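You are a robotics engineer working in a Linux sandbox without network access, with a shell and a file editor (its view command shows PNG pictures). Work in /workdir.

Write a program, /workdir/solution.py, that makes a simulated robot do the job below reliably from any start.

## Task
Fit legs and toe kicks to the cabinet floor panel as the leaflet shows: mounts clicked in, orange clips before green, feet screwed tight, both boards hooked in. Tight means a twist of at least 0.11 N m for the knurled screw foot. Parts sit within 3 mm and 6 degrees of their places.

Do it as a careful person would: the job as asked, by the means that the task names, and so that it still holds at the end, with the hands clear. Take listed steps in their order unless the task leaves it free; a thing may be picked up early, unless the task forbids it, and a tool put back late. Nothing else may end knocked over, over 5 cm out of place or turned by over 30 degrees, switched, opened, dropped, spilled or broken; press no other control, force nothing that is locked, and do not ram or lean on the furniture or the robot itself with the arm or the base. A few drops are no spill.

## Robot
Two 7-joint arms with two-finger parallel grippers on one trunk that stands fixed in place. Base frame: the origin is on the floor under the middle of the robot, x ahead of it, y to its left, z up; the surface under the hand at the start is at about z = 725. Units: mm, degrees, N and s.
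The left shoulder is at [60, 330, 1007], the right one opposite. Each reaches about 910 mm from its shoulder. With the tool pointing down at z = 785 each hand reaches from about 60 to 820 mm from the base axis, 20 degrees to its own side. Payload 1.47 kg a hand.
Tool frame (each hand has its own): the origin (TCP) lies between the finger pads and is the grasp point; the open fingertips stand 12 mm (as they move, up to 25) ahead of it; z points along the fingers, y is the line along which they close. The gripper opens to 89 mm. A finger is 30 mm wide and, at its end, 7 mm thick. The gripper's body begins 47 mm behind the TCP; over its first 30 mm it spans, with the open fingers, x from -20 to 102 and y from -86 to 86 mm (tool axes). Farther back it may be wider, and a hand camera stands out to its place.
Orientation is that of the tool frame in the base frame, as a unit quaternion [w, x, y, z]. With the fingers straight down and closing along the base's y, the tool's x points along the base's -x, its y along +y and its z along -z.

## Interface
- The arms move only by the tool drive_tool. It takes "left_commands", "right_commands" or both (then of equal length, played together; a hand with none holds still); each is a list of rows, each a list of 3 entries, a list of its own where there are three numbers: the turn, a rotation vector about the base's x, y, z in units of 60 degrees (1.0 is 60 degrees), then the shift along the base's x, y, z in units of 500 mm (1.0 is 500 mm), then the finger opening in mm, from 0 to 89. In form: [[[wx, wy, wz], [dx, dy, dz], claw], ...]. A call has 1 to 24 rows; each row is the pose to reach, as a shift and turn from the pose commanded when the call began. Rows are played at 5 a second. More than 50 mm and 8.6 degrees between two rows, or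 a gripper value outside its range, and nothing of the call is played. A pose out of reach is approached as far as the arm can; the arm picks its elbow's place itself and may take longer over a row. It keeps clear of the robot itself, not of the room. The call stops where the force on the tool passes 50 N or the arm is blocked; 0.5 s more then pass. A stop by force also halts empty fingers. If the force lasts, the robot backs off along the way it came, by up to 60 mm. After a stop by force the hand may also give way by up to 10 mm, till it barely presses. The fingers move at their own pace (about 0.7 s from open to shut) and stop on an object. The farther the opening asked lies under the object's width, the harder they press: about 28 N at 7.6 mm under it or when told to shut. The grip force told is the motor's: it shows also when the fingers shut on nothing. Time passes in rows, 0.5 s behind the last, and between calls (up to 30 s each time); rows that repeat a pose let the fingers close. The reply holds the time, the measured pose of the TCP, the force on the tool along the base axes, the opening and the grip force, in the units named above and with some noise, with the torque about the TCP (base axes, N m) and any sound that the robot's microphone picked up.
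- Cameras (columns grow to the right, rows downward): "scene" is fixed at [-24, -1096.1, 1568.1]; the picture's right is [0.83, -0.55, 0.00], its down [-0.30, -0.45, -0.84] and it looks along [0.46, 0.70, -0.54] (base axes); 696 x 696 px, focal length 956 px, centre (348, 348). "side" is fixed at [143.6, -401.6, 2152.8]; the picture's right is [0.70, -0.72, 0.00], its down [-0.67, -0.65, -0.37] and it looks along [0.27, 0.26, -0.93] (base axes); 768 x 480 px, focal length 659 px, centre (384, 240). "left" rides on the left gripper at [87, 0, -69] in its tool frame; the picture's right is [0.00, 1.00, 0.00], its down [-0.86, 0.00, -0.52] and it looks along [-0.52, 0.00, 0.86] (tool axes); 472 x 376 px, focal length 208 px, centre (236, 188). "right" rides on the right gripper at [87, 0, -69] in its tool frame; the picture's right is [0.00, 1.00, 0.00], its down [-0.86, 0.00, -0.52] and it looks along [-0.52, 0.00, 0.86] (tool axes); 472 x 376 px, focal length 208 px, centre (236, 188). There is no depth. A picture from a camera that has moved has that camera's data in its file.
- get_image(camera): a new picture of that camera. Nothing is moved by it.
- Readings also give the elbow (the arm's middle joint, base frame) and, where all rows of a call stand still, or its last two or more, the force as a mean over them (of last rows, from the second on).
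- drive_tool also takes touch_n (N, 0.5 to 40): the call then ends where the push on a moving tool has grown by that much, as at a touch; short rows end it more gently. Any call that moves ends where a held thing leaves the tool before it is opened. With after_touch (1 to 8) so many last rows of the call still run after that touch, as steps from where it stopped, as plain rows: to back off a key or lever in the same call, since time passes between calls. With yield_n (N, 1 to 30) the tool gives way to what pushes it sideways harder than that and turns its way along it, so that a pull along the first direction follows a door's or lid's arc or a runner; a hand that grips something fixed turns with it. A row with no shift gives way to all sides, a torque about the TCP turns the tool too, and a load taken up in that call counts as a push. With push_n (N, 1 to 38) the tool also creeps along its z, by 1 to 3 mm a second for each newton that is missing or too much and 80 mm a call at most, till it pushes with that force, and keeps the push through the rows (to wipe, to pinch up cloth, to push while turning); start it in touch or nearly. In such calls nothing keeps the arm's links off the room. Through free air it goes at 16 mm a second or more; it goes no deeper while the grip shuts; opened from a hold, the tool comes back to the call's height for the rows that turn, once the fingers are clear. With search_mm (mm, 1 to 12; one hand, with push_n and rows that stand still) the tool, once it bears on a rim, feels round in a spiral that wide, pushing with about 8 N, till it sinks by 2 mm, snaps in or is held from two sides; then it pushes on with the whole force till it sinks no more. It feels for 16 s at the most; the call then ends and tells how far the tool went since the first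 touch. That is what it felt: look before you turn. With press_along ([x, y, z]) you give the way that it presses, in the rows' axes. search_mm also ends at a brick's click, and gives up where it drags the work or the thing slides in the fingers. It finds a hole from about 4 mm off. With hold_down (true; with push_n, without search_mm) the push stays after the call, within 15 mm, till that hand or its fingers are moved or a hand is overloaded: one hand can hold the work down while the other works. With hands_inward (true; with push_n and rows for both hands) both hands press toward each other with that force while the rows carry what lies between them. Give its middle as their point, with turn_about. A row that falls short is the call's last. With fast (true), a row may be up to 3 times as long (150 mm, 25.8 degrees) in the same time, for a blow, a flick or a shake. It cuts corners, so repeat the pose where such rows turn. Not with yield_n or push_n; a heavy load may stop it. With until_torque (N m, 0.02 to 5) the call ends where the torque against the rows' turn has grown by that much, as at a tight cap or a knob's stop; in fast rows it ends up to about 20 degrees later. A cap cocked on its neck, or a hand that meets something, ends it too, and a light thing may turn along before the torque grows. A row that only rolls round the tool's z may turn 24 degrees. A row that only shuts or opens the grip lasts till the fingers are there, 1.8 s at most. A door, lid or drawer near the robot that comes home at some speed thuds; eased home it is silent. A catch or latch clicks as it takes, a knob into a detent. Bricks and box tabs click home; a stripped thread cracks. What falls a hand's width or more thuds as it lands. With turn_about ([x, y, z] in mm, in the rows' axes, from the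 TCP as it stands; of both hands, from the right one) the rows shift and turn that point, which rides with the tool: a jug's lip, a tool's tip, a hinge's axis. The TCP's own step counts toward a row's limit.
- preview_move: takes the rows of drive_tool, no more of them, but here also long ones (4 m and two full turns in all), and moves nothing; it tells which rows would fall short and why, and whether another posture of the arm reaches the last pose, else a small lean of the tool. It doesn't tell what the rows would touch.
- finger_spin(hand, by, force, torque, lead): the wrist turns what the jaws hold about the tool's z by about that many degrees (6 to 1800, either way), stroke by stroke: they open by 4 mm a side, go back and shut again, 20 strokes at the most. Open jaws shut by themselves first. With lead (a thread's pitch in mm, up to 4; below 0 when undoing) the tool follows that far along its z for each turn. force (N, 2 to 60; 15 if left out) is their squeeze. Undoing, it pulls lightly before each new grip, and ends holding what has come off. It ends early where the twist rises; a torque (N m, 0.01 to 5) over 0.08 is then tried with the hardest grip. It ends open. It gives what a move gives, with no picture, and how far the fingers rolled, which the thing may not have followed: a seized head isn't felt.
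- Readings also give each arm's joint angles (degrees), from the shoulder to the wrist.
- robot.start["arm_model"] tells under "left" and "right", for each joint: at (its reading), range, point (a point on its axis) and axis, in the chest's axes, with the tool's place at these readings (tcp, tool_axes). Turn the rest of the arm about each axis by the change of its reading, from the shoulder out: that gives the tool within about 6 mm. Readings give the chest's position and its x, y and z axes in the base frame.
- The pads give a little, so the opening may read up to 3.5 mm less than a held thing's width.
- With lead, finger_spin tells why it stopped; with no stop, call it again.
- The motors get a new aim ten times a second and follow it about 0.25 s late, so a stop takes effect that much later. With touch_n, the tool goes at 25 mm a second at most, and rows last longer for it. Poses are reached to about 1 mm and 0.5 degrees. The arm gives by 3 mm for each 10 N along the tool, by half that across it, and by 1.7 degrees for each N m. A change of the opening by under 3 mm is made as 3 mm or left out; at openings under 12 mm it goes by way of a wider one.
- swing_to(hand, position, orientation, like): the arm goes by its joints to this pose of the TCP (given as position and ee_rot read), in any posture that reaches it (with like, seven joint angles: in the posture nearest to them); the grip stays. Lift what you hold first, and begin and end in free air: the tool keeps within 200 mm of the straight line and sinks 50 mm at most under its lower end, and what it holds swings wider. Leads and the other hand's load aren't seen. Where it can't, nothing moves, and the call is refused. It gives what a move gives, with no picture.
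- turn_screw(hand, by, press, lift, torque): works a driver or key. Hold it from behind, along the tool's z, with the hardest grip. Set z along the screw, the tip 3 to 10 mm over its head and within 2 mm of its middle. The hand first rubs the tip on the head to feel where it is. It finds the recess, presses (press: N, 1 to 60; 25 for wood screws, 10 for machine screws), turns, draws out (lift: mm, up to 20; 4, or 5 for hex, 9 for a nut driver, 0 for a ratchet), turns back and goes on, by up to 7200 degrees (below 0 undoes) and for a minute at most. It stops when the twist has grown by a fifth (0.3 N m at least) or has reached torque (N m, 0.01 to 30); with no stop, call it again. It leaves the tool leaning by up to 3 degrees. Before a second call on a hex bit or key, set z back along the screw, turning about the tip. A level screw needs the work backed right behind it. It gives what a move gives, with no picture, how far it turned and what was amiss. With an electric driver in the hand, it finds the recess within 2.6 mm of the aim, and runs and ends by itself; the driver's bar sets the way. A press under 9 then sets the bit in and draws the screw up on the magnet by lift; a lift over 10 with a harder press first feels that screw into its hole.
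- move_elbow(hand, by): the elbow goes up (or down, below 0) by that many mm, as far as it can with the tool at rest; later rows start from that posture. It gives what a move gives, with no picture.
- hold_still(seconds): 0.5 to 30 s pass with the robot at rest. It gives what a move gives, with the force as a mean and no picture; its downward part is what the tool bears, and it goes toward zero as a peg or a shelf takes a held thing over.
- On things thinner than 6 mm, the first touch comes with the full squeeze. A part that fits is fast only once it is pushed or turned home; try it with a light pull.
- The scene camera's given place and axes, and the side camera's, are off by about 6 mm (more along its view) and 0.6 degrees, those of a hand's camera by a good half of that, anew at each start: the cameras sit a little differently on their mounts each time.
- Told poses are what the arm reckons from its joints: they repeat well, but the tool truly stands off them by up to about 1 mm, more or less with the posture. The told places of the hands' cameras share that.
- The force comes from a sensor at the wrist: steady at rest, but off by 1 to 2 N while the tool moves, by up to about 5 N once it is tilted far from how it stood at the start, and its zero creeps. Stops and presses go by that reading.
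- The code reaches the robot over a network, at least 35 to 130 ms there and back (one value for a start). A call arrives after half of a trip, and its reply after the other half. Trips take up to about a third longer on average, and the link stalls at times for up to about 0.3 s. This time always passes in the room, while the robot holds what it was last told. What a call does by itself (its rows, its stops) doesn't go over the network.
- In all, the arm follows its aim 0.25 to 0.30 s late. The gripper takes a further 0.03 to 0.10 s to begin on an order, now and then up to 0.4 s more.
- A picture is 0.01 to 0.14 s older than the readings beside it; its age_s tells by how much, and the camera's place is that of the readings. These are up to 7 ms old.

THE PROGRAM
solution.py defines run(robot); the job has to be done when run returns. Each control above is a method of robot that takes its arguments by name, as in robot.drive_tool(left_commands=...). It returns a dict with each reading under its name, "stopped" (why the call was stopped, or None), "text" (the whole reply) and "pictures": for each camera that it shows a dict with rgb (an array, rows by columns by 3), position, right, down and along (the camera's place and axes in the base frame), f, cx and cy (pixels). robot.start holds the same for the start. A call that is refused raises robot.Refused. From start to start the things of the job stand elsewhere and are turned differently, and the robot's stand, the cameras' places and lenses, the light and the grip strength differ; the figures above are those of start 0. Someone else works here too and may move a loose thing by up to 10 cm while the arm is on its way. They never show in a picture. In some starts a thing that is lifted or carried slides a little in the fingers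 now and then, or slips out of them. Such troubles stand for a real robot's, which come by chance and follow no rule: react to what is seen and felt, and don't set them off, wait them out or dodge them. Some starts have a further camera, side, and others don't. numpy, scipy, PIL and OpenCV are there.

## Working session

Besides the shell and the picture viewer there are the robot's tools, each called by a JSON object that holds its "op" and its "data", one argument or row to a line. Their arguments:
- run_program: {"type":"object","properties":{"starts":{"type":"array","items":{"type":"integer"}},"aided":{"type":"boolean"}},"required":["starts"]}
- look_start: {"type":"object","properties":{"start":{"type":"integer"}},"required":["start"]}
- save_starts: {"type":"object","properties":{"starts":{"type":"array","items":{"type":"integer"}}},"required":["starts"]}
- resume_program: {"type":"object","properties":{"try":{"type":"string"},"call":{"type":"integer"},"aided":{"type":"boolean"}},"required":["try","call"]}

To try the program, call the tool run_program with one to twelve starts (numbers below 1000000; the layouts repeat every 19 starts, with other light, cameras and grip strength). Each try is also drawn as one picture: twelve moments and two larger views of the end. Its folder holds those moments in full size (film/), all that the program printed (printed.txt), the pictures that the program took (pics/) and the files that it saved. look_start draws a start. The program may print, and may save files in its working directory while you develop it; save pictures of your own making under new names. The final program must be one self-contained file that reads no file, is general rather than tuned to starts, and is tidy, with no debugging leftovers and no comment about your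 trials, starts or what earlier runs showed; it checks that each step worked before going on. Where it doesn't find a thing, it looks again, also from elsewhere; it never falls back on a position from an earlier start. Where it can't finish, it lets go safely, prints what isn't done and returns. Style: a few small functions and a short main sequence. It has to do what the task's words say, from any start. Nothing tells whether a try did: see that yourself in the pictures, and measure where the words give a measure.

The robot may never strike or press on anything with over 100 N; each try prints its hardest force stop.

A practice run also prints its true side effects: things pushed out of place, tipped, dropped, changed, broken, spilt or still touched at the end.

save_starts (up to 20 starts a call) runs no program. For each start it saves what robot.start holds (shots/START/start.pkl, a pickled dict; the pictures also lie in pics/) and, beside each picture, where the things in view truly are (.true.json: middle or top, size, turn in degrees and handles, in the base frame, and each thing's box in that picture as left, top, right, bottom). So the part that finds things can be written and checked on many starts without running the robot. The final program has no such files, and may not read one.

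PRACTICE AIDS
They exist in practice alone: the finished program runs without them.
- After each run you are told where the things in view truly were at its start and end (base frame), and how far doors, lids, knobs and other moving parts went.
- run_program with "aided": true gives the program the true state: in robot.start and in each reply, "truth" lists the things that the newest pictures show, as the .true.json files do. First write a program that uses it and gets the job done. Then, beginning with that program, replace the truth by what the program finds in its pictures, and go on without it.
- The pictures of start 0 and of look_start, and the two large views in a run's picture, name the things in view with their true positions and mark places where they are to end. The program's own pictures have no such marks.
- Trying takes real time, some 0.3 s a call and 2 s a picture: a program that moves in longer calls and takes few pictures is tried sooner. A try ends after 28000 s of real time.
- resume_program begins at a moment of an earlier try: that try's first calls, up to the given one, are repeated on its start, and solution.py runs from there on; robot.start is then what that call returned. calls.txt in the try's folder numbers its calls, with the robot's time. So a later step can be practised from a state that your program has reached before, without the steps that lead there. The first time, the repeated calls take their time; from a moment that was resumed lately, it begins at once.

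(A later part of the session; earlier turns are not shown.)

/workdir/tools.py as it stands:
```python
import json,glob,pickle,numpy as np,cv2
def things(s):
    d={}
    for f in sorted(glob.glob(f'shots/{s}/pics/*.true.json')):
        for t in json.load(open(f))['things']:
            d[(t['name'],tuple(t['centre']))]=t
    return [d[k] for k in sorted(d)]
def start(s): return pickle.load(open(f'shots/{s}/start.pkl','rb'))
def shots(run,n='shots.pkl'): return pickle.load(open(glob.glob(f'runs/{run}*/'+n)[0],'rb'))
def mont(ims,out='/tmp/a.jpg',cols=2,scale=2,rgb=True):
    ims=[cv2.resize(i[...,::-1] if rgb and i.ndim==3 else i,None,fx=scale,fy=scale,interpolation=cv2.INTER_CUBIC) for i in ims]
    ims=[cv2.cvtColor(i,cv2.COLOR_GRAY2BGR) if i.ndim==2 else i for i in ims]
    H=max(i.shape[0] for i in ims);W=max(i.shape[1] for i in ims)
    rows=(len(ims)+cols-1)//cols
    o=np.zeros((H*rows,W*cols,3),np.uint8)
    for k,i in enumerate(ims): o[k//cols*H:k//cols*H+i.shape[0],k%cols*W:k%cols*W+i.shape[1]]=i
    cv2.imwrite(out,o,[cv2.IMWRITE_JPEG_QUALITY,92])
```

View /tmp/a.jpg

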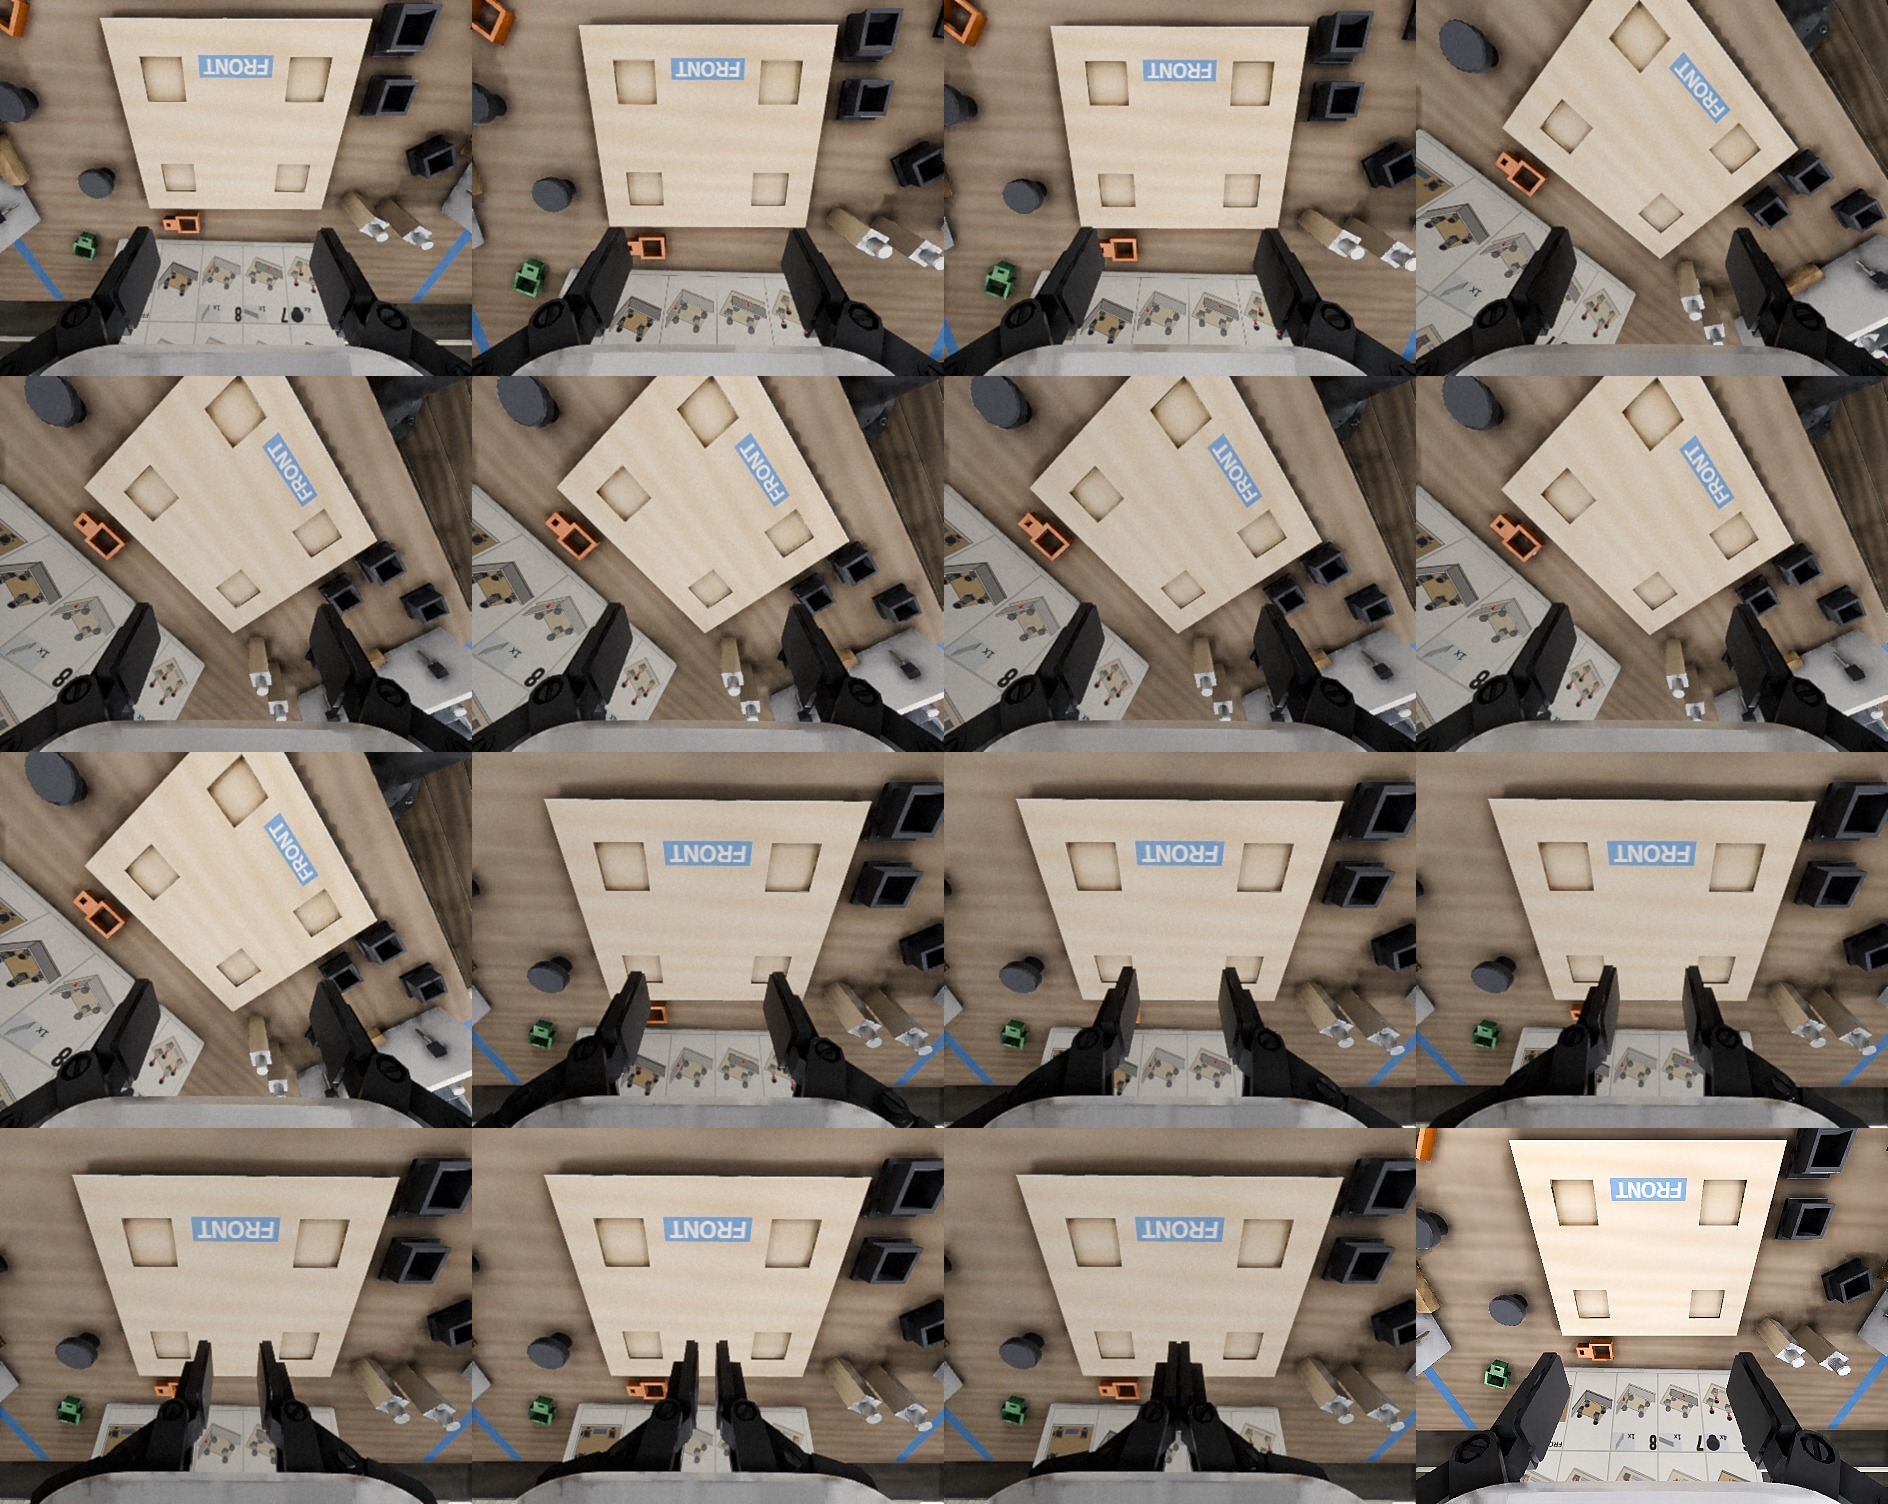

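```bash
cd /workdir; cat > fitx.py <<'E'
# development fitter: geometry + cameras
from tools import *
from scipy.spatial.transform import Rotation as Rot
from scipy.optimize import least_squares
from scipy.ndimage import map_coordinates
def Rz(a): return Rot.from_euler('z',a,degrees=True).as_matrix()
def cam(p,c):
    A=np.stack([p['right'],p['down'],p['along']],1)
    u,_,vt=np.linalg.svd(A);A=u@vt
    return p['position']+A@c[:3],A@Rot.from_rotvec(c[3:6],degrees=True).as_matrix(),p['f']*(1+(c[6] if len(c)>6 else 0)),np.array([p['cx']-.5,p['cy']-.5])
def proj(C,P):
    q=(P-C[0])@C[1]; return C[2]*q[:,:2]/q[:,2:]+C[3]
def loop(pts,z,n=8):
    pts=np.array(pts,float);pts=np.c_[pts,np.full(len(pts),z)]
    return np.vstack([seg(a,b,n) for a,b in zip(pts,np.roll(pts,-1,0))])
def seg(a,b,n=8):
    a=np.array(a,float);b=np.array(b,float);t=(np.arange(n)+1)/(n+1)
    return np.c_[a+t[:,None]*(b-a),np.tile((b-a)/np.linalg.norm(b-a),(n,1))]
def rect(cx,cy,wx,wy,z,n=8): return loop([(cx-wx/2,cy-wy/2),(cx+wx/2,cy-wy/2),(cx+wx/2,cy+wy/2),(cx-wx/2,cy+wy/2)],z,n)
def circ(r,z,n=32,c=(0,0)):
    a=np.arange(n)*2*np.pi/n; return np.c_[c[0]+r*np.cos(a),c[1]+r*np.sin(a),a*0+z,-np.sin(a),np.cos(a),a*0]
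def place(E,x,y,z,yaw):
    R=Rz(yaw);return np.c_[E[:,:3]@R.T+[x,y,z],E[:,3:]@R.T]
def match(img,C,E,r):
    uv=proj(C,E[:,:3]);t=proj(C,E[:,:3]+E[:,3:]*.1)-uv;t/=np.linalg.norm(t,axis=1)[:,None];n=t[:,::-1]*[1,-1]
    s=np.arange(-r-1,r+1.01,.5)
    prof=0
    for k in(-1.5,0,1.5):
        g=(uv+t*k)[:,None]+s[None,:,None]*n[:,None]
        prof=prof+cv2.remap(img,g[...,0].astype('f4'),g[...,1].astype('f4'),cv2.INTER_CUBIC)/3
    G=np.linalg.norm(prof[:,2:]-prof[:,:-2],axis=2);s=s[1:-1]
    W=G*np.exp(-.5*(s/(r*.8))**2)
    i=W[:,1:-1].argmax(1)+1;j=np.arange(len(i))
    a,b,c=G[j,i-1],G[j,i],G[j,i+1]
    d=s[i]+.5*np.clip(.5*(a-c)/np.minimum(a-2*b+c,-1e-6),-1,1)
    ok=(b>8)&(uv[:,0]>3)&(uv[:,0]<img.shape[1]-4)&(uv[:,1]>3)&(uv[:,1]<img.shape[0]-4)
    return uv+n*d[:,None],n,ok
def solve(views,model,par,free,radii=(8,5,3,2,2),prior={},show=None,verbose=True):
    """views: list of shots; model(par,shot)->edges; par: dict name->value"""
    par=dict(par)
    def C(p,v): return cam(v['pic'],np.array([p.get(v['cam']+str(i),0.) for i in range(7)]))
    ims=[v['pic']['rgb'].astype('f4') for v in views]
    for r in radii:
        M=[]
        for im,v in zip(ims,views):
            c=C(par,v);E=model(par,v);t,n,ok=match(im,c,E,r)
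            ok&=(((E[:,:3]-c[0])@c[1])[:,2]>10)
            if 'vis' in v: ok&=v['vis'](par,c,E)
            if v.get('mask',True):
                u=t.round().astype(int);ok&=~((u[:,1]>212)&((np.abs(u[:,0]-236)>65)|(u[:,1]>335)))
            M.append((t,n,ok))
        def res(x):
            p={**par,**dict(zip(free,x))}
            return np.concatenate([((proj(C(p,v),model(p,v)[:,:3])-t)*n).sum(1)[ok] for v,(t,n,ok) in zip(views,M)]+[[(p[k]-m)/s*.3 for k,(m,s) in prior.items()]])
        o=least_squares(res,[par.get(k,0.) for k in free],loss='cauchy',f_scale=max(.3,r/6),x_scale='jac')
        par.update(zip(free,o.x))
    if verbose:
        print('n',len(o.fun),'mad',np.median(np.abs(o.fun)).round(3),{k:round(float(par[k]),2 if k[-1]!='6' else 4) for k in free})
    if show:
        out=[]
        for v,(t,n,ok) in zip(views,M):
            uv=proj(C(par,v),model(par,v)[:,:3]);im=v['pic']['rgb']
            u=uv[ok] if ok.any() else uv
            c=(u.max(0)+u.min(0))/2;h=max((u.max(0)-u.min(0)).max()/2*1.4,20);k=240/h
            A=np.array([[k,0,240-k*c[0]],[0,k,240-k*c[1]]]);w=cv2.warpAffine((255*(im/255)**.7).astype('u1'),A,(480,480),flags=cv2.INTER_CUBIC)
            for q,g in zip(uv,ok):
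                if np.abs(q).max()<2000: cv2.circle(w,tuple((((q-c)*k+240)*16).astype(int)),20,(0,255,0) if g else (255,0,0),-1,cv2.LINE_AA,4)
            out.append(w)
        mont(out,show,cols=min(4,len(out)),scale=1)
    return par
E
cat > m2.py <<'E'
from fitx import *
S=[s for s in shots('003') if s['tag']=='panel']
S=[S[i] for i in(0,1,3,4,9,10,12,13,14,15,16,17)]+[dict(s) for s in shots('002')[:3]]
def panel(p,v):
    E=[rect(0,0,p['L'],p['W'],0,20)]+[rect(p['ox']+a*p['px'],p['oy']+b*p['py'],p['pk'],p['pk'],0) for a in(-1,1) for b in(-1,1)]+[rect(p['lx'],p['ly'],p['lw'],p['ll'],0.2)]
    return place(np.vstack(E),p['x'],p['y'],p['z'],p['yaw'])
par=dict(x=591,y=-48,z=743,yaw=0,L=260,W=300,px=69,py=89,pk=50.5,ox=0,oy=0,lx=-84,ly=0,lw=23,ll=88)
cf=[h+str(i) for h in('left','right') for i in range(6)]
par=solve(S,panel,par,['x','y','yaw']+cf,radii=(10,6,4),prior={k:(0,3 if int(k[-1])<3 else .4) for k in cf})
par=solve(S,panel,par,[k for k in par],radii=(4,3,2,2),show='/tmp/a.jpg')
solve(S,panel,par,[k for k in par]+['left6','right6'],radii=(2,2))
pickle.dump(par,open('cal0.pkl','wb'))
for s in S: solve([s],panel,par,['x','y','z','yaw'],radii=(2,2))
E
python3 m2.py
```

```text
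n 3303 mad 0.382 {'x': 588.14, 'y': -50.54, 'yaw': -0.18, 'left0': 2.68, 'left1': 2.05, 'left2': 2.06, 'left3': 0.04, 'left4': -0.1, 'left5': 0.02, 'right0': 1.75, 'right1': -2.25, 'right2': -4.24, 'right3': -0.02, 'right4': -0.37, 'right5': -0.3}
n 3290 mad 0.169 {'x': 587.8, 'y': -50.45, 'z': 741.34, 'yaw': -0.11, 'L': 260.91, 'W': 300.13, 'px': 69.96, 'py': 89.91, 'pk': 50.61, 'ox': 0.42, 'oy': -0.12, 'lx': -84.55, 'ly': -0.04, 'lw': 23.68, 'll': 89.65, 'left0': 2.04, 'left1': 2.26, 'left2': 1.6, 'left3': 0.13, 'left4': 0.03, 'left5': -0.0, 'right0': 0.34, 'right1': -3.62, 'right2': -4.37, 'right3': -0.14, 'right4': -0.16, 'right5': -0.28}
n 3290 mad 0.166 {'x': 587.81, 'y': -50.46, 'z': 741.33, 'yaw': -0.12, 'L': 260.78, 'W': 300.01, 'px': 69.92, 'py': 89.87, 'pk': 50.58, 'ox': 0.42, 'oy': -0.11, 'lx': -84.52, 'ly': -0.03, 'lw': 23.68, 'll': 89.62, 'left0': 2.03, 'left1': 2.36, 'left2': 2.34, 'left3': 0.16, 'left4': 0.03, 'left5': 0.01, 'right0': 0.41, 'right1': -3.65, 'right2': -4.67, 'right3': -0.14, 'right4': -0.17, 'right5': -0.28, 'left6': -0.0022, 'right6': 0.0017}
n 240 mad 0.096 {'x': 587.98, 'y': -50.14, 'z': 741.55, 'yaw': -0.01}
n 232 mad 0.099 {'x': 588.0, 'y': -50.12, 'z': 742.16, 'yaw': -0.06}
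n 227 mad 0.099 {'x': 588.37, 'y': -51.3, 'z': 742.18, 'yaw': -0.07}
n 227 mad 0.09 {'x': 588.75, 'y': -51.86, 'z': 741.87, 'yaw': -0.12}
n 240 mad 0.102 {'x': 587.67, 'y': -50.6, 'z': 741.33, 'yaw': -0.1}
n 235 mad 0.112 {'x': 587.95, 'y': -51.03, 'z': 741.82, 'yaw': -0.13}
n 224 mad 0.057 {'x': 587.74, 'y': -50.41, 'z': 741.31, 'yaw': -0.11}
n 214 mad 0.099 {'x': 587.66, 'y': -50.45, 'z': 741.62, 'yaw': -0.1}
n 198 mad 0.098 {'x': 587.54, 'y': -50.58, 'z': 741.05, 'yaw': -0.11}
n 225 mad 0.048 {'x': 587.63, 'y': -50.47, 'z': 741.32, 'yaw': -0.13}
n 218 mad 0.069 {'x': 587.76, 'y': -50.38, 'z': 741.38, 'yaw': -0.06}
n 217 mad 0.106 {'x': 587.93, 'y': -50.38, 'z': 741.27, 'yaw': -0.13}
n 240 mad 0.094 {'x': 587.6, 'y': -50.29, 'z': 741.45, 'yaw': -0.07}
n 209 mad 0.08 {'x': 587.59, 'y': -50.29, 'z': 740.98, 'yaw': -0.12}
n 142 mad 0.17 {'x': 588.09, 'y': -50.47, 'z': 741.2, 'yaw': -0.17}
```

```bash
cd /workdir; python3 -c "
from tools import *
mont([start(s)['pictures']['left']['rgb'] for s in range(1,17)],cols=4,scale=1)
mont([start(s)['pictures']['right']['rgb'] for s in range(1,17)],'/tmp/b.jpg',cols=4,scale=1)
"
```

```text
(no output)
```

View /tmp/a.jpg

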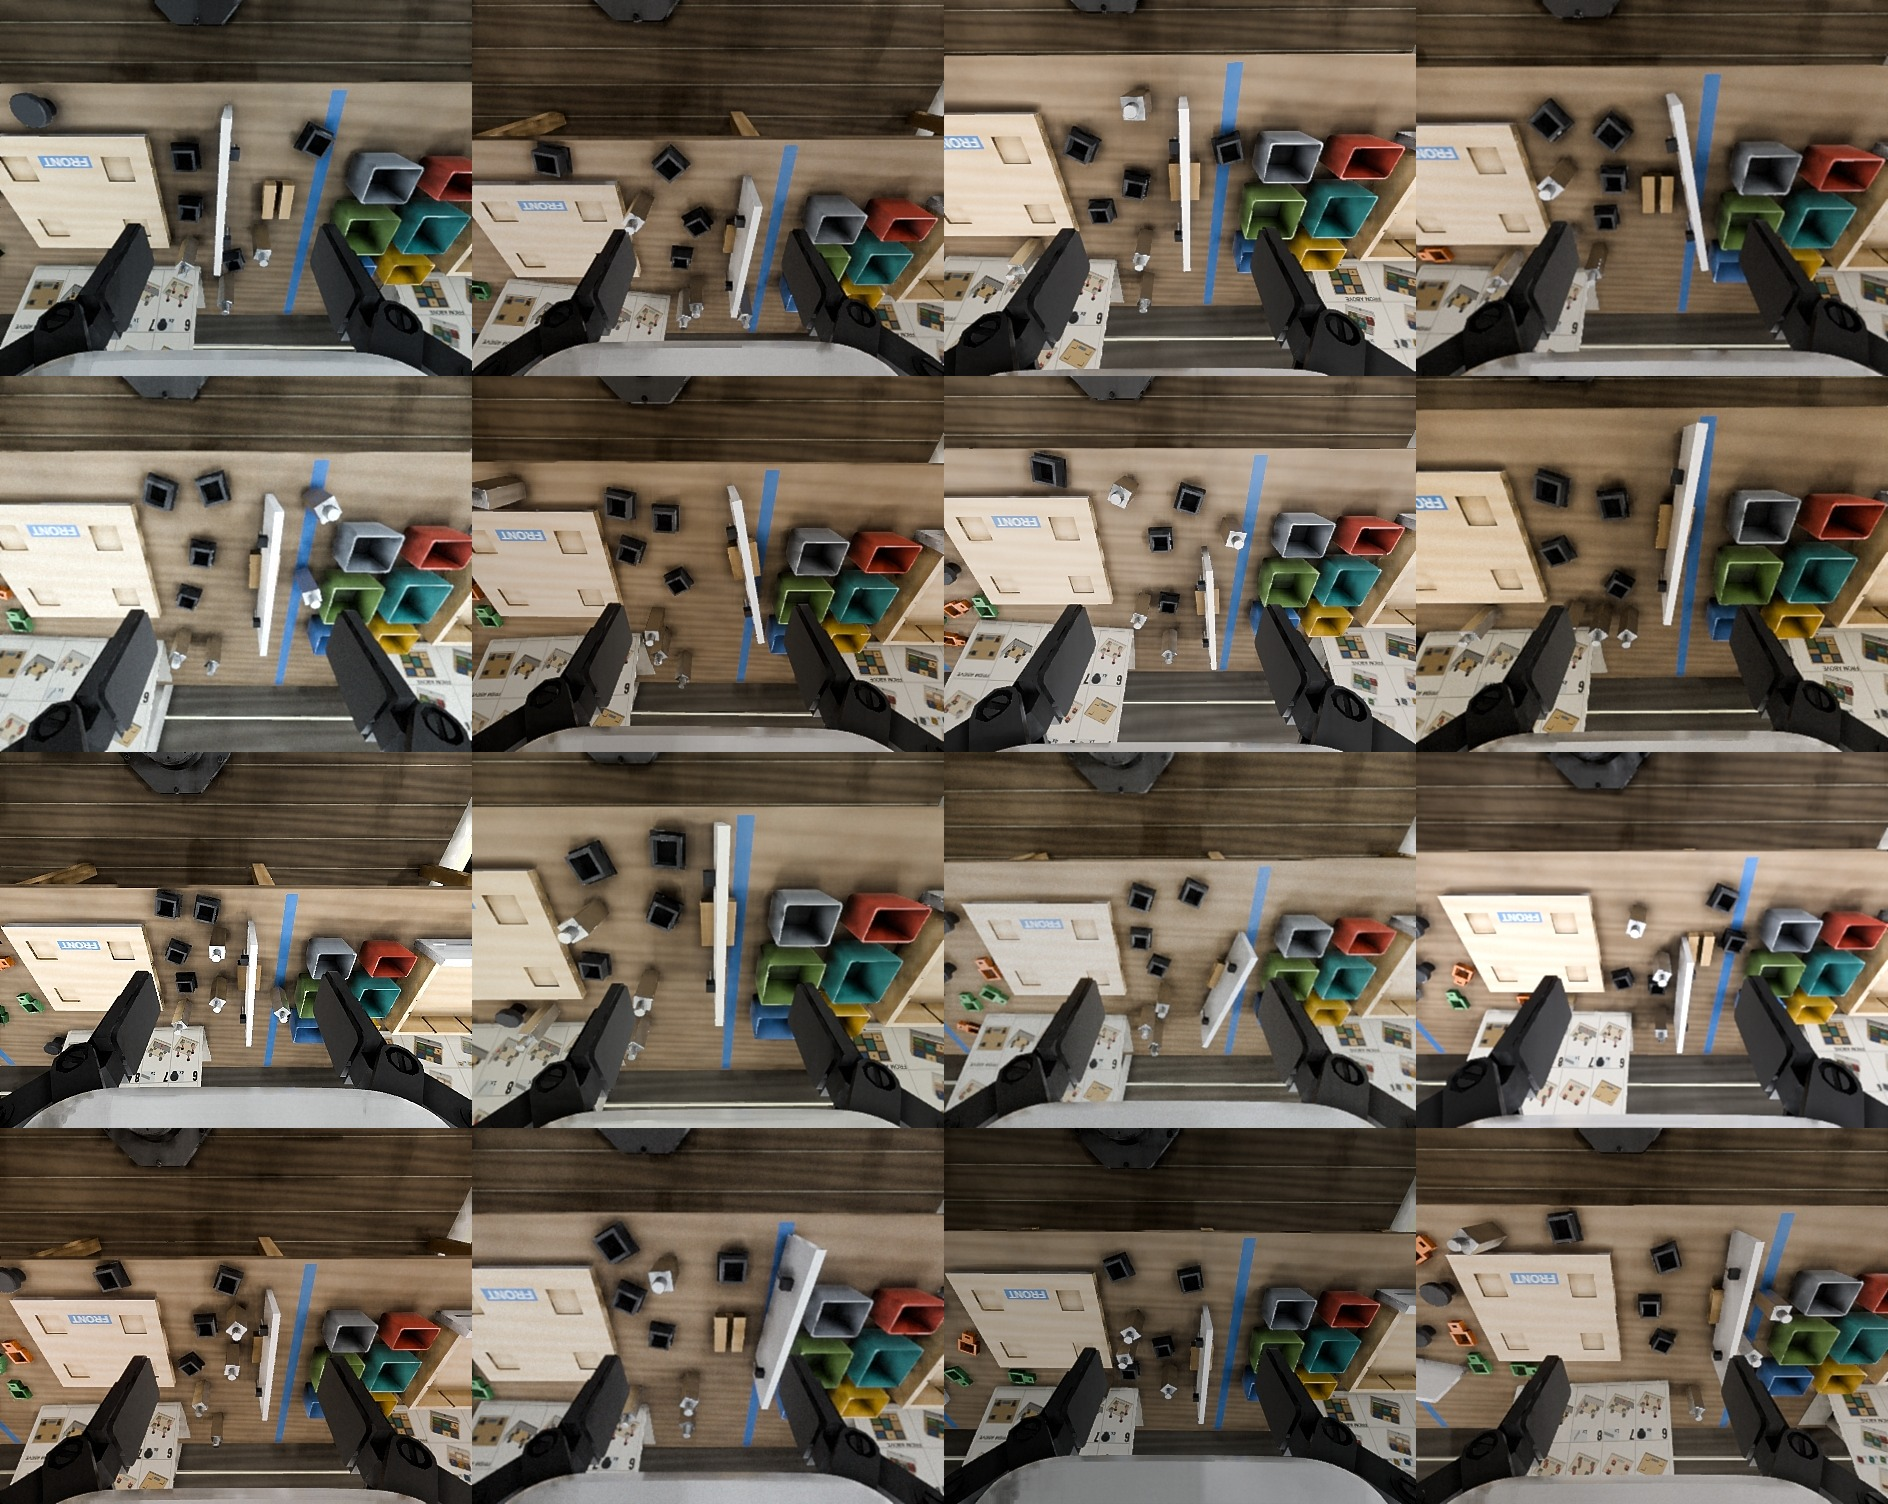

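View /tmp/b.jpg

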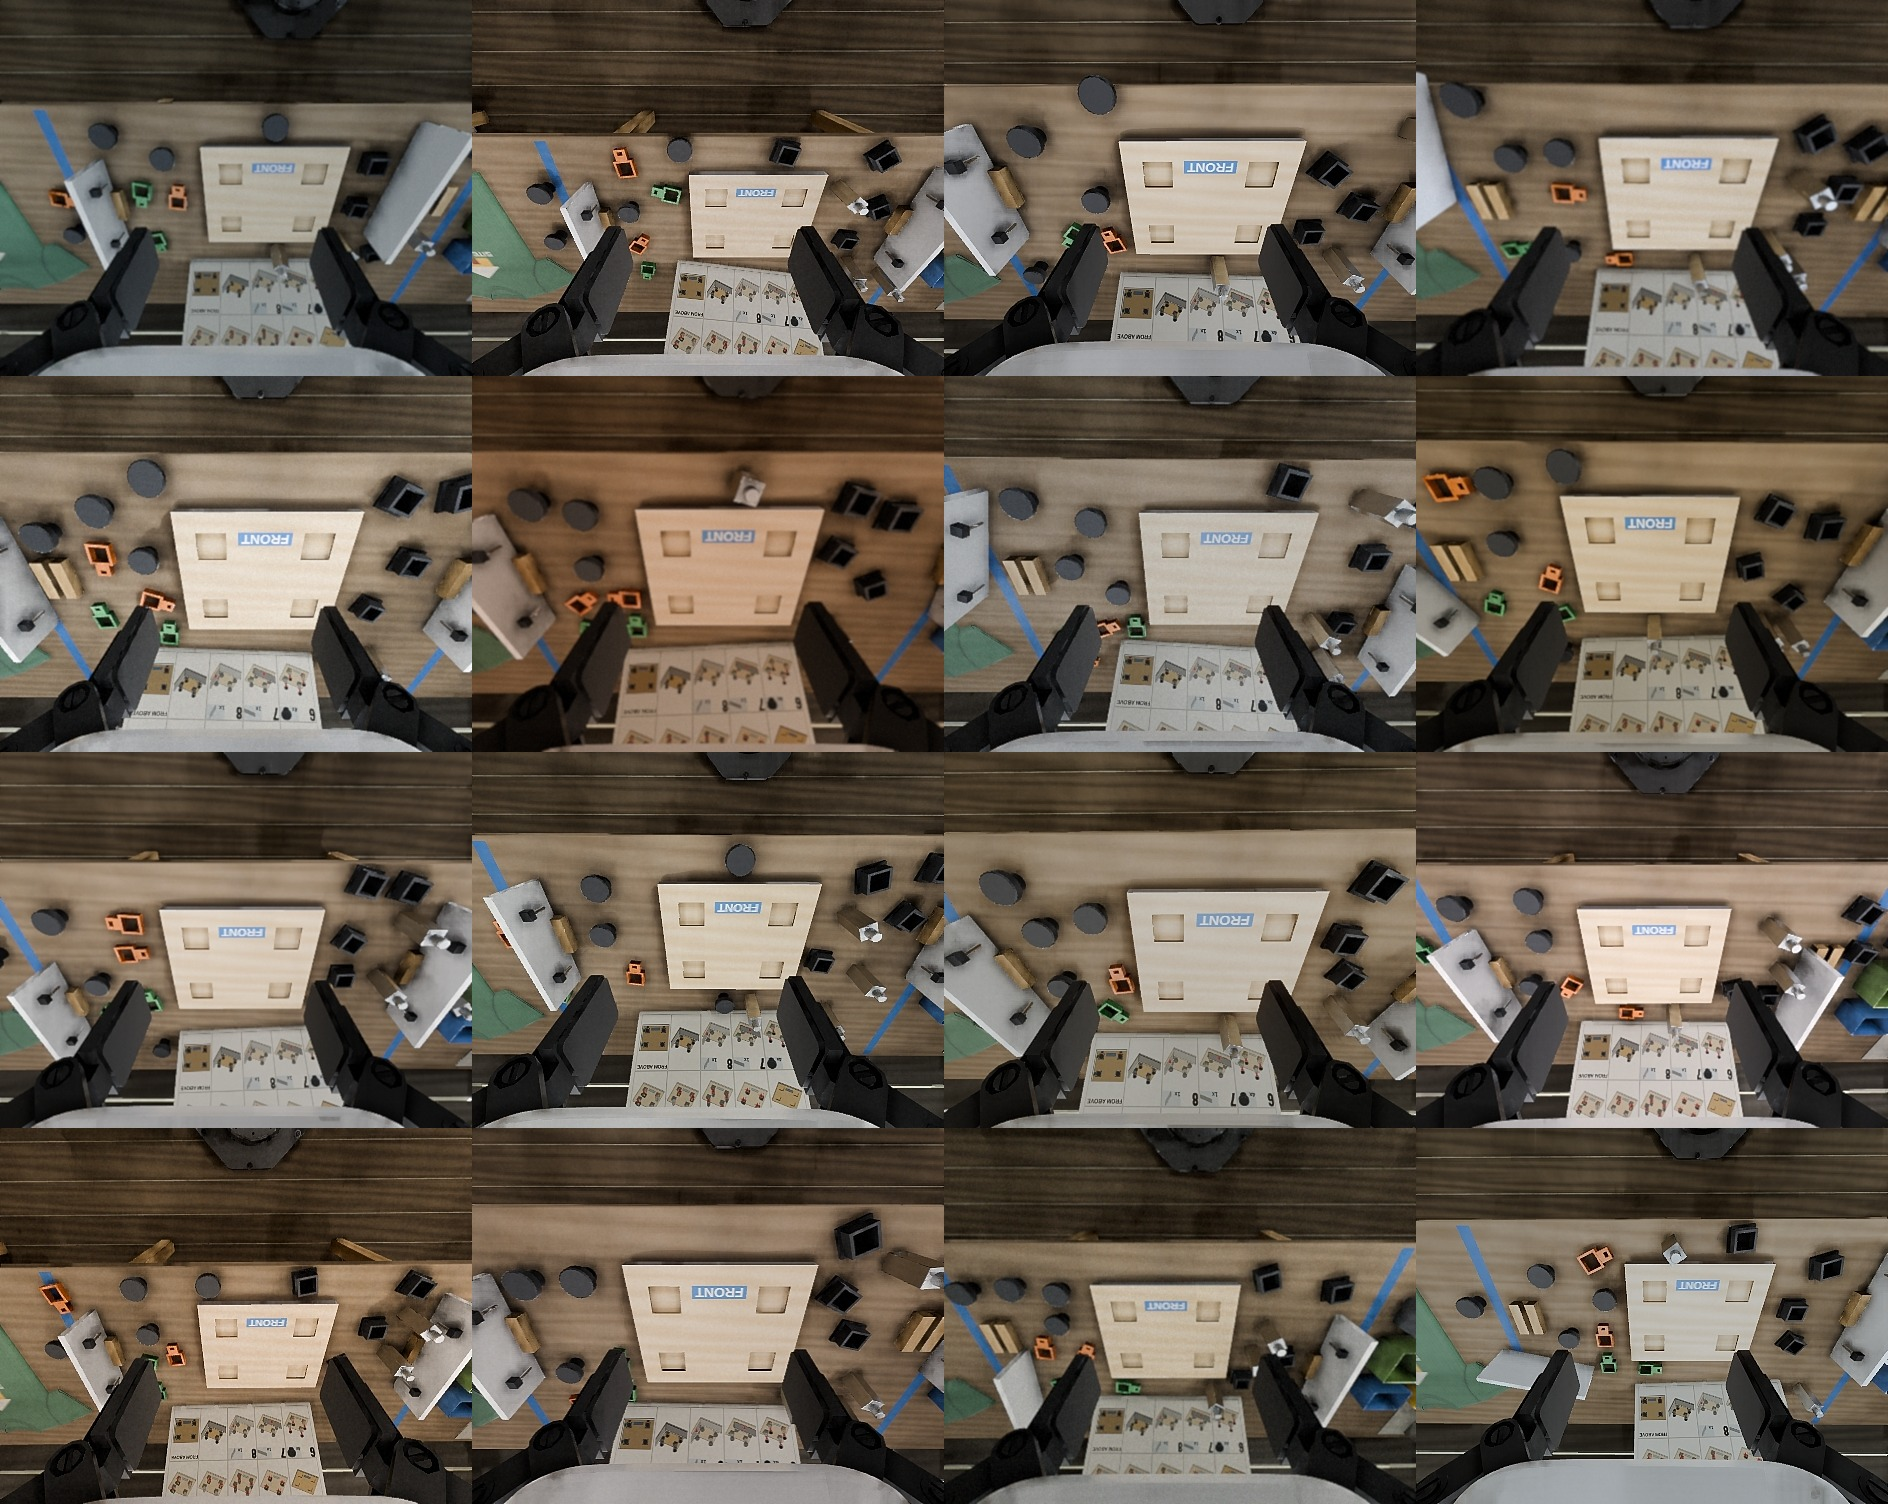

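```bash
cd /workdir; cat > m3.py <<'E'
from fitx import *
exec(open('m2.py').read().split('par=dict')[0].split("[:3]]\n")[1])
par0=dict(x=591,y=-48,z=743,yaw=0,L=260,W=300,px=70,py=90,pk=50.6,ox=0,oy=0,lx=-85,ly=0,lw=23.7,ll=89.6)
from scipy.spatial.transform import Rotation as Rot
for s in range(19):
    st=start(s);p=st['pictures']['right'];C=cam(p,np.zeros(6))
    g=cv2.GaussianBlur(p['rgb'].astype('f4'),(0,0),1.5);G=np.hypot(cv2.Sobel(g,-1,1,0),cv2.Sobel(g,-1,0,1)).sum(2)**.5
    best=[]
    for yaw in(-6,-3,0,3,6):
        E=panel({**par0,'x':0,'y':0,'yaw':yaw},None)[::3,:3]
        for x in range(500,700,4):
            for y in range(-250,100,4):
                uv=proj(C,E+[x,y,0]).round().astype(int);best.append((G[uv[:,1].clip(0,375),uv[:,0].clip(0,471)].mean(),x,y,yaw))
    _,x,y,yaw=max(best)
    q=solve([dict(cam='right',pic=p)],panel,{**par0,'x':x,'y':y,'yaw':yaw},['x','y','yaw'],radii=(4,3,2),verbose=False)
    print(s,round(q['x']),round(q['y']),round(q['yaw'],1))
# gripper crops with tool-frame grid
out=[]
for s,h in((3,'right'),(10,'right'),(6,'right'),(12,'right'),(16,'left'),(11,'right'),(13,'right'),(16,'right')):
    st=start(s);p=st['pictures']['scene'];C=cam(p,np.zeros(6));P=np.array(st[h+'_position']);R=np.diag([-1,1,-1.])
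    c=proj(C,(P+[0,0,110])[None])[0];k=480/(C[2]*380/((P-C[0])@C[1])[2])
    A=np.array([[k,0,240-k*c[0]],[0,k,240-k*c[1]]]);w=cv2.warpAffine(p['rgb'],A,(480,480),flags=cv2.INTER_CUBIC)
    def L(a,b,col):
        u=(proj(C,P+np.array([a,b])@R.T)-c)*k+240;cv2.line(w,tuple(u[0].astype(int)),tuple(u[1].astype(int)),col,1)
    L((0,0,0),(0,0,-250),(255,0,0))
    for z in(0,-50,-100,-150,-200): L((-100,0,z),(100,0,z),(255,0,0));L((0,-100,z),(0,100,z),(0,255,0))
    out.append(w)
mont(out,cols=4,scale=1)
E
python3 m3.py
```

```text
0 590 -50 -0.2
1 592 -150 0.2
2 686 -48 0.0
3 587 -98 0.1
4 590 -99 -0.3
5 593 -51 0.1
6 588 -99 -0.1
7 593 -53 -0.2
8 589 -54 -0.3
9 640 -105 0.2
10 588 -105 -0.3
11 591 -49 0.2
12 591 -57 -0.0
13 639 2 0.3
14 586 -99 -0.0
15 589 -103 0.0
16 585 -100 0.1
17 589 -50 0.1
18 592 -99 0.2
```

View /tmp/a.jpg

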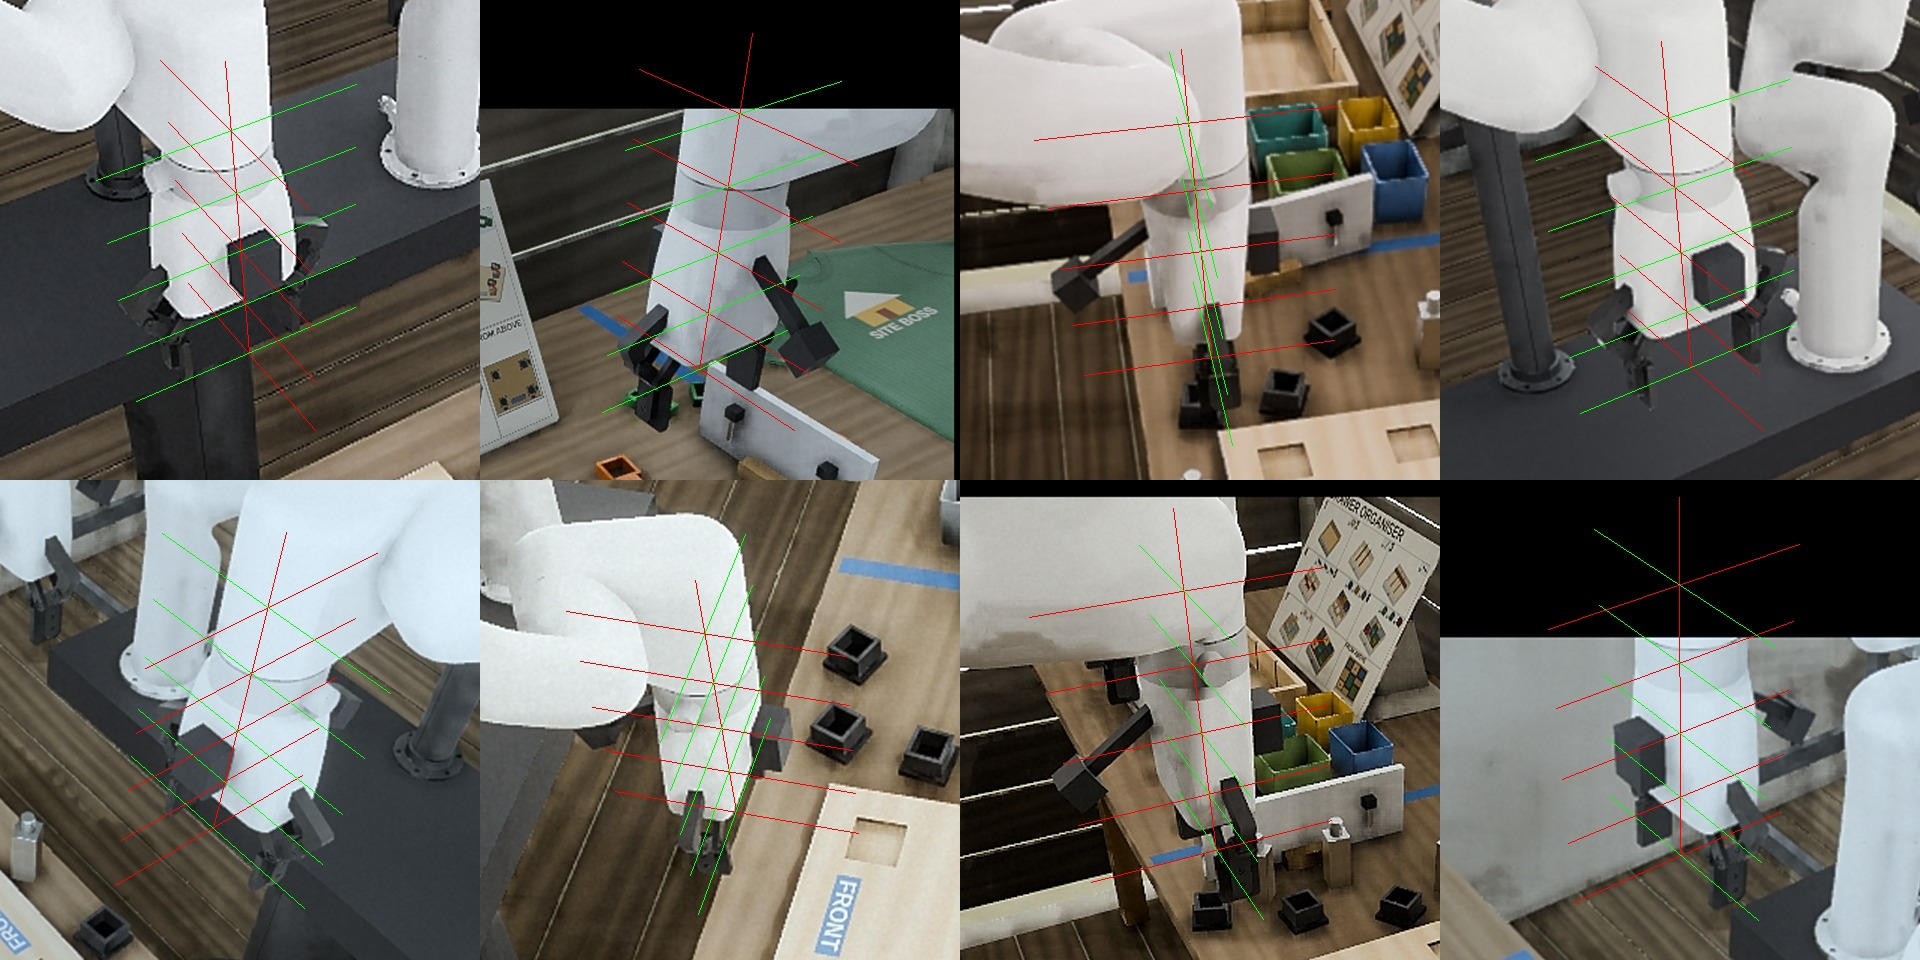

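```bash
cd /workdir; cat > m4.py <<'E'
from fitx import *
S=shots('002');S3=shots('003');cal=pickle.load(open('cal0.pkl','rb'))
exec(open('m2.py').read().split('par=dict')[0].split("[:3]]\n")[1])
P=[s for s in S3 if s['tag']=='panel'];P=[P[i] for i in(0,1,9,10,12,13,14,15,16,17)]+S[:3]
cal.update(z=743,L=260,W=300,px=70,py=90,ox=0,oy=0,ly=0)
cf=[h+str(i) for h in('left','right') for i in range(6)]
cal=solve(P,panel,cal,['x','y','yaw','pk','lx','lw','ll']+cf,radii=(3,2,2))
pickle.dump(cal,open('cal1.pkl','wb'))
cal={k:cal[k] for k in cf}
def mount(p,v):
    E=[rect(0,0,p['wo'],p['wo'],p['h']),rect(0,0,p['wi'],p['wi'],p['h']),seg((25,-25,p['hf']),(25,25,p['hf']))[:0]]
    return place(np.vstack(E),p['x'],p['y'],725,p['yaw'])
solve([S[7],S[8],S[0],S[11]],mount,{**cal,'x':468,'y':143,'yaw':0,'wo':40,'wi':30.5,'h':30},['x','y','yaw','wo','wi','h'],radii=(3,2,1.5),show='/tmp/1.jpg')
def clip(p,v):
    w,e,l=p['w']/2,p['e']/2,p['l']
    E=[loop([(-w,w),(w,w),(w,-w),(e,-w),(e,-l),(-e,-l),(-e,-w),(-w,-w)],p['h'],4),rect(0,0,p['wi'],p['wi'],p['h']),rect(0,-p['d'],p['hx'],p['hy'],p['h'],3)]
    return place(np.vstack(E),p['x'],p['y'],725,p['yaw'])
solve([S[5],S[6],S[0]],clip,{**cal,'x':447.5,'y':-312.7,'yaw':-39,'w':40,'wi':30.8,'e':25,'l':44,'d':34,'hx':8,'hy':8,'h':14},['x','y','yaw','w','wi','e','l','d','hx','hy','h'],radii=(3,2,1.5),show='/tmp/2.jpg')
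def leg(p,v):
    E=[rect(0,0,p['w'],p['w'],p['h']),circ(p['r'],p['H'])]
    return place(np.vstack(E),p['x'],p['y'],725,p['yaw'])
solve([S[9],S[10],S[11],S[1]],leg,{**cal,'x':711,'y':158,'yaw':152,'w':30,'h':80,'r':8,'H':95},['x','y','yaw','w','h','r','H'],radii=(3,2,1.5),show='/tmp/3.jpg')
def foot(p,v):
    E=[circ(p['r'],p['H'])]
    return place(np.vstack(E),p['x'],p['y'],725,0)
solve([S[5],S[6]],foot,{**cal,'x':434,'y':-451,'r':24,'H':37},['x','y','r','H'],radii=(3,2,1.5),show='/tmp/4.jpg')
mont([cv2.imread(f'/tmp/{i}.jpg') for i in(1,2,3,4)],cols=1,scale=.8,rgb=False)
E
python3 m4.py
```

```text
n 2835 mad 0.15 {'x': 587.96, 'y': -50.58, 'yaw': -0.08, 'pk': 50.6, 'lx': -84.8, 'lw': 23.66, 'll': 89.63, 'left0': 2.36, 'left1': 2.7, 'left2': 0.12, 'left3': 0.1, 'left4': 0.0, 'left5': -0.05, 'right0': 0.25, 'right1': -2.63, 'right2': -5.76, 'right3': -0.09, 'right4': -0.19, 'right5': -0.3}Traceback (most recent call last):
  File "/workdir/m4.py", line 13, in <module>
    solve([S[7],S[8],S[0],S[11]],mount,{**cal,'x':468,'y':143,'yaw':0,'wo':40,'wi':30.5,'h':30},['x','y','yaw','wo','wi','h'],radii=(3,2,1.5),show='/tmp/1.jpg')
    ~~~~~^^^^^^^^^^^^^^^^^^^^^^^^^^^^^^^^^^^^^^^^^^^^^^^^^^^^^^^^^^^^^^^^^^^^^^^^^^^^^^^^^^^^^^^^^^^^^^^^^^^^^^^^^^^^^^^^^^^^^^^^^^^^^^^^^^^^^^^^^^^^^^^^^^^^^^^
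  File "/workdir/fitx.py", line 46, in solve
    c=C(par,v);E=model(par,v);t,n,ok=match(im,c,E,r)
                 ~~~~~^^^^^^^
  File "/workdir/m4.py", line 11, in mount
    E=[rect(0,0,p['wo'],p['wo'],p['h']),rect(0,0,p['wi'],p['wi'],p['h']),seg((25,-25,p['hf']),(25,25,p['hf']))[:0]]
                                                                                     ~^^^^^^
KeyError: 'hf'
```

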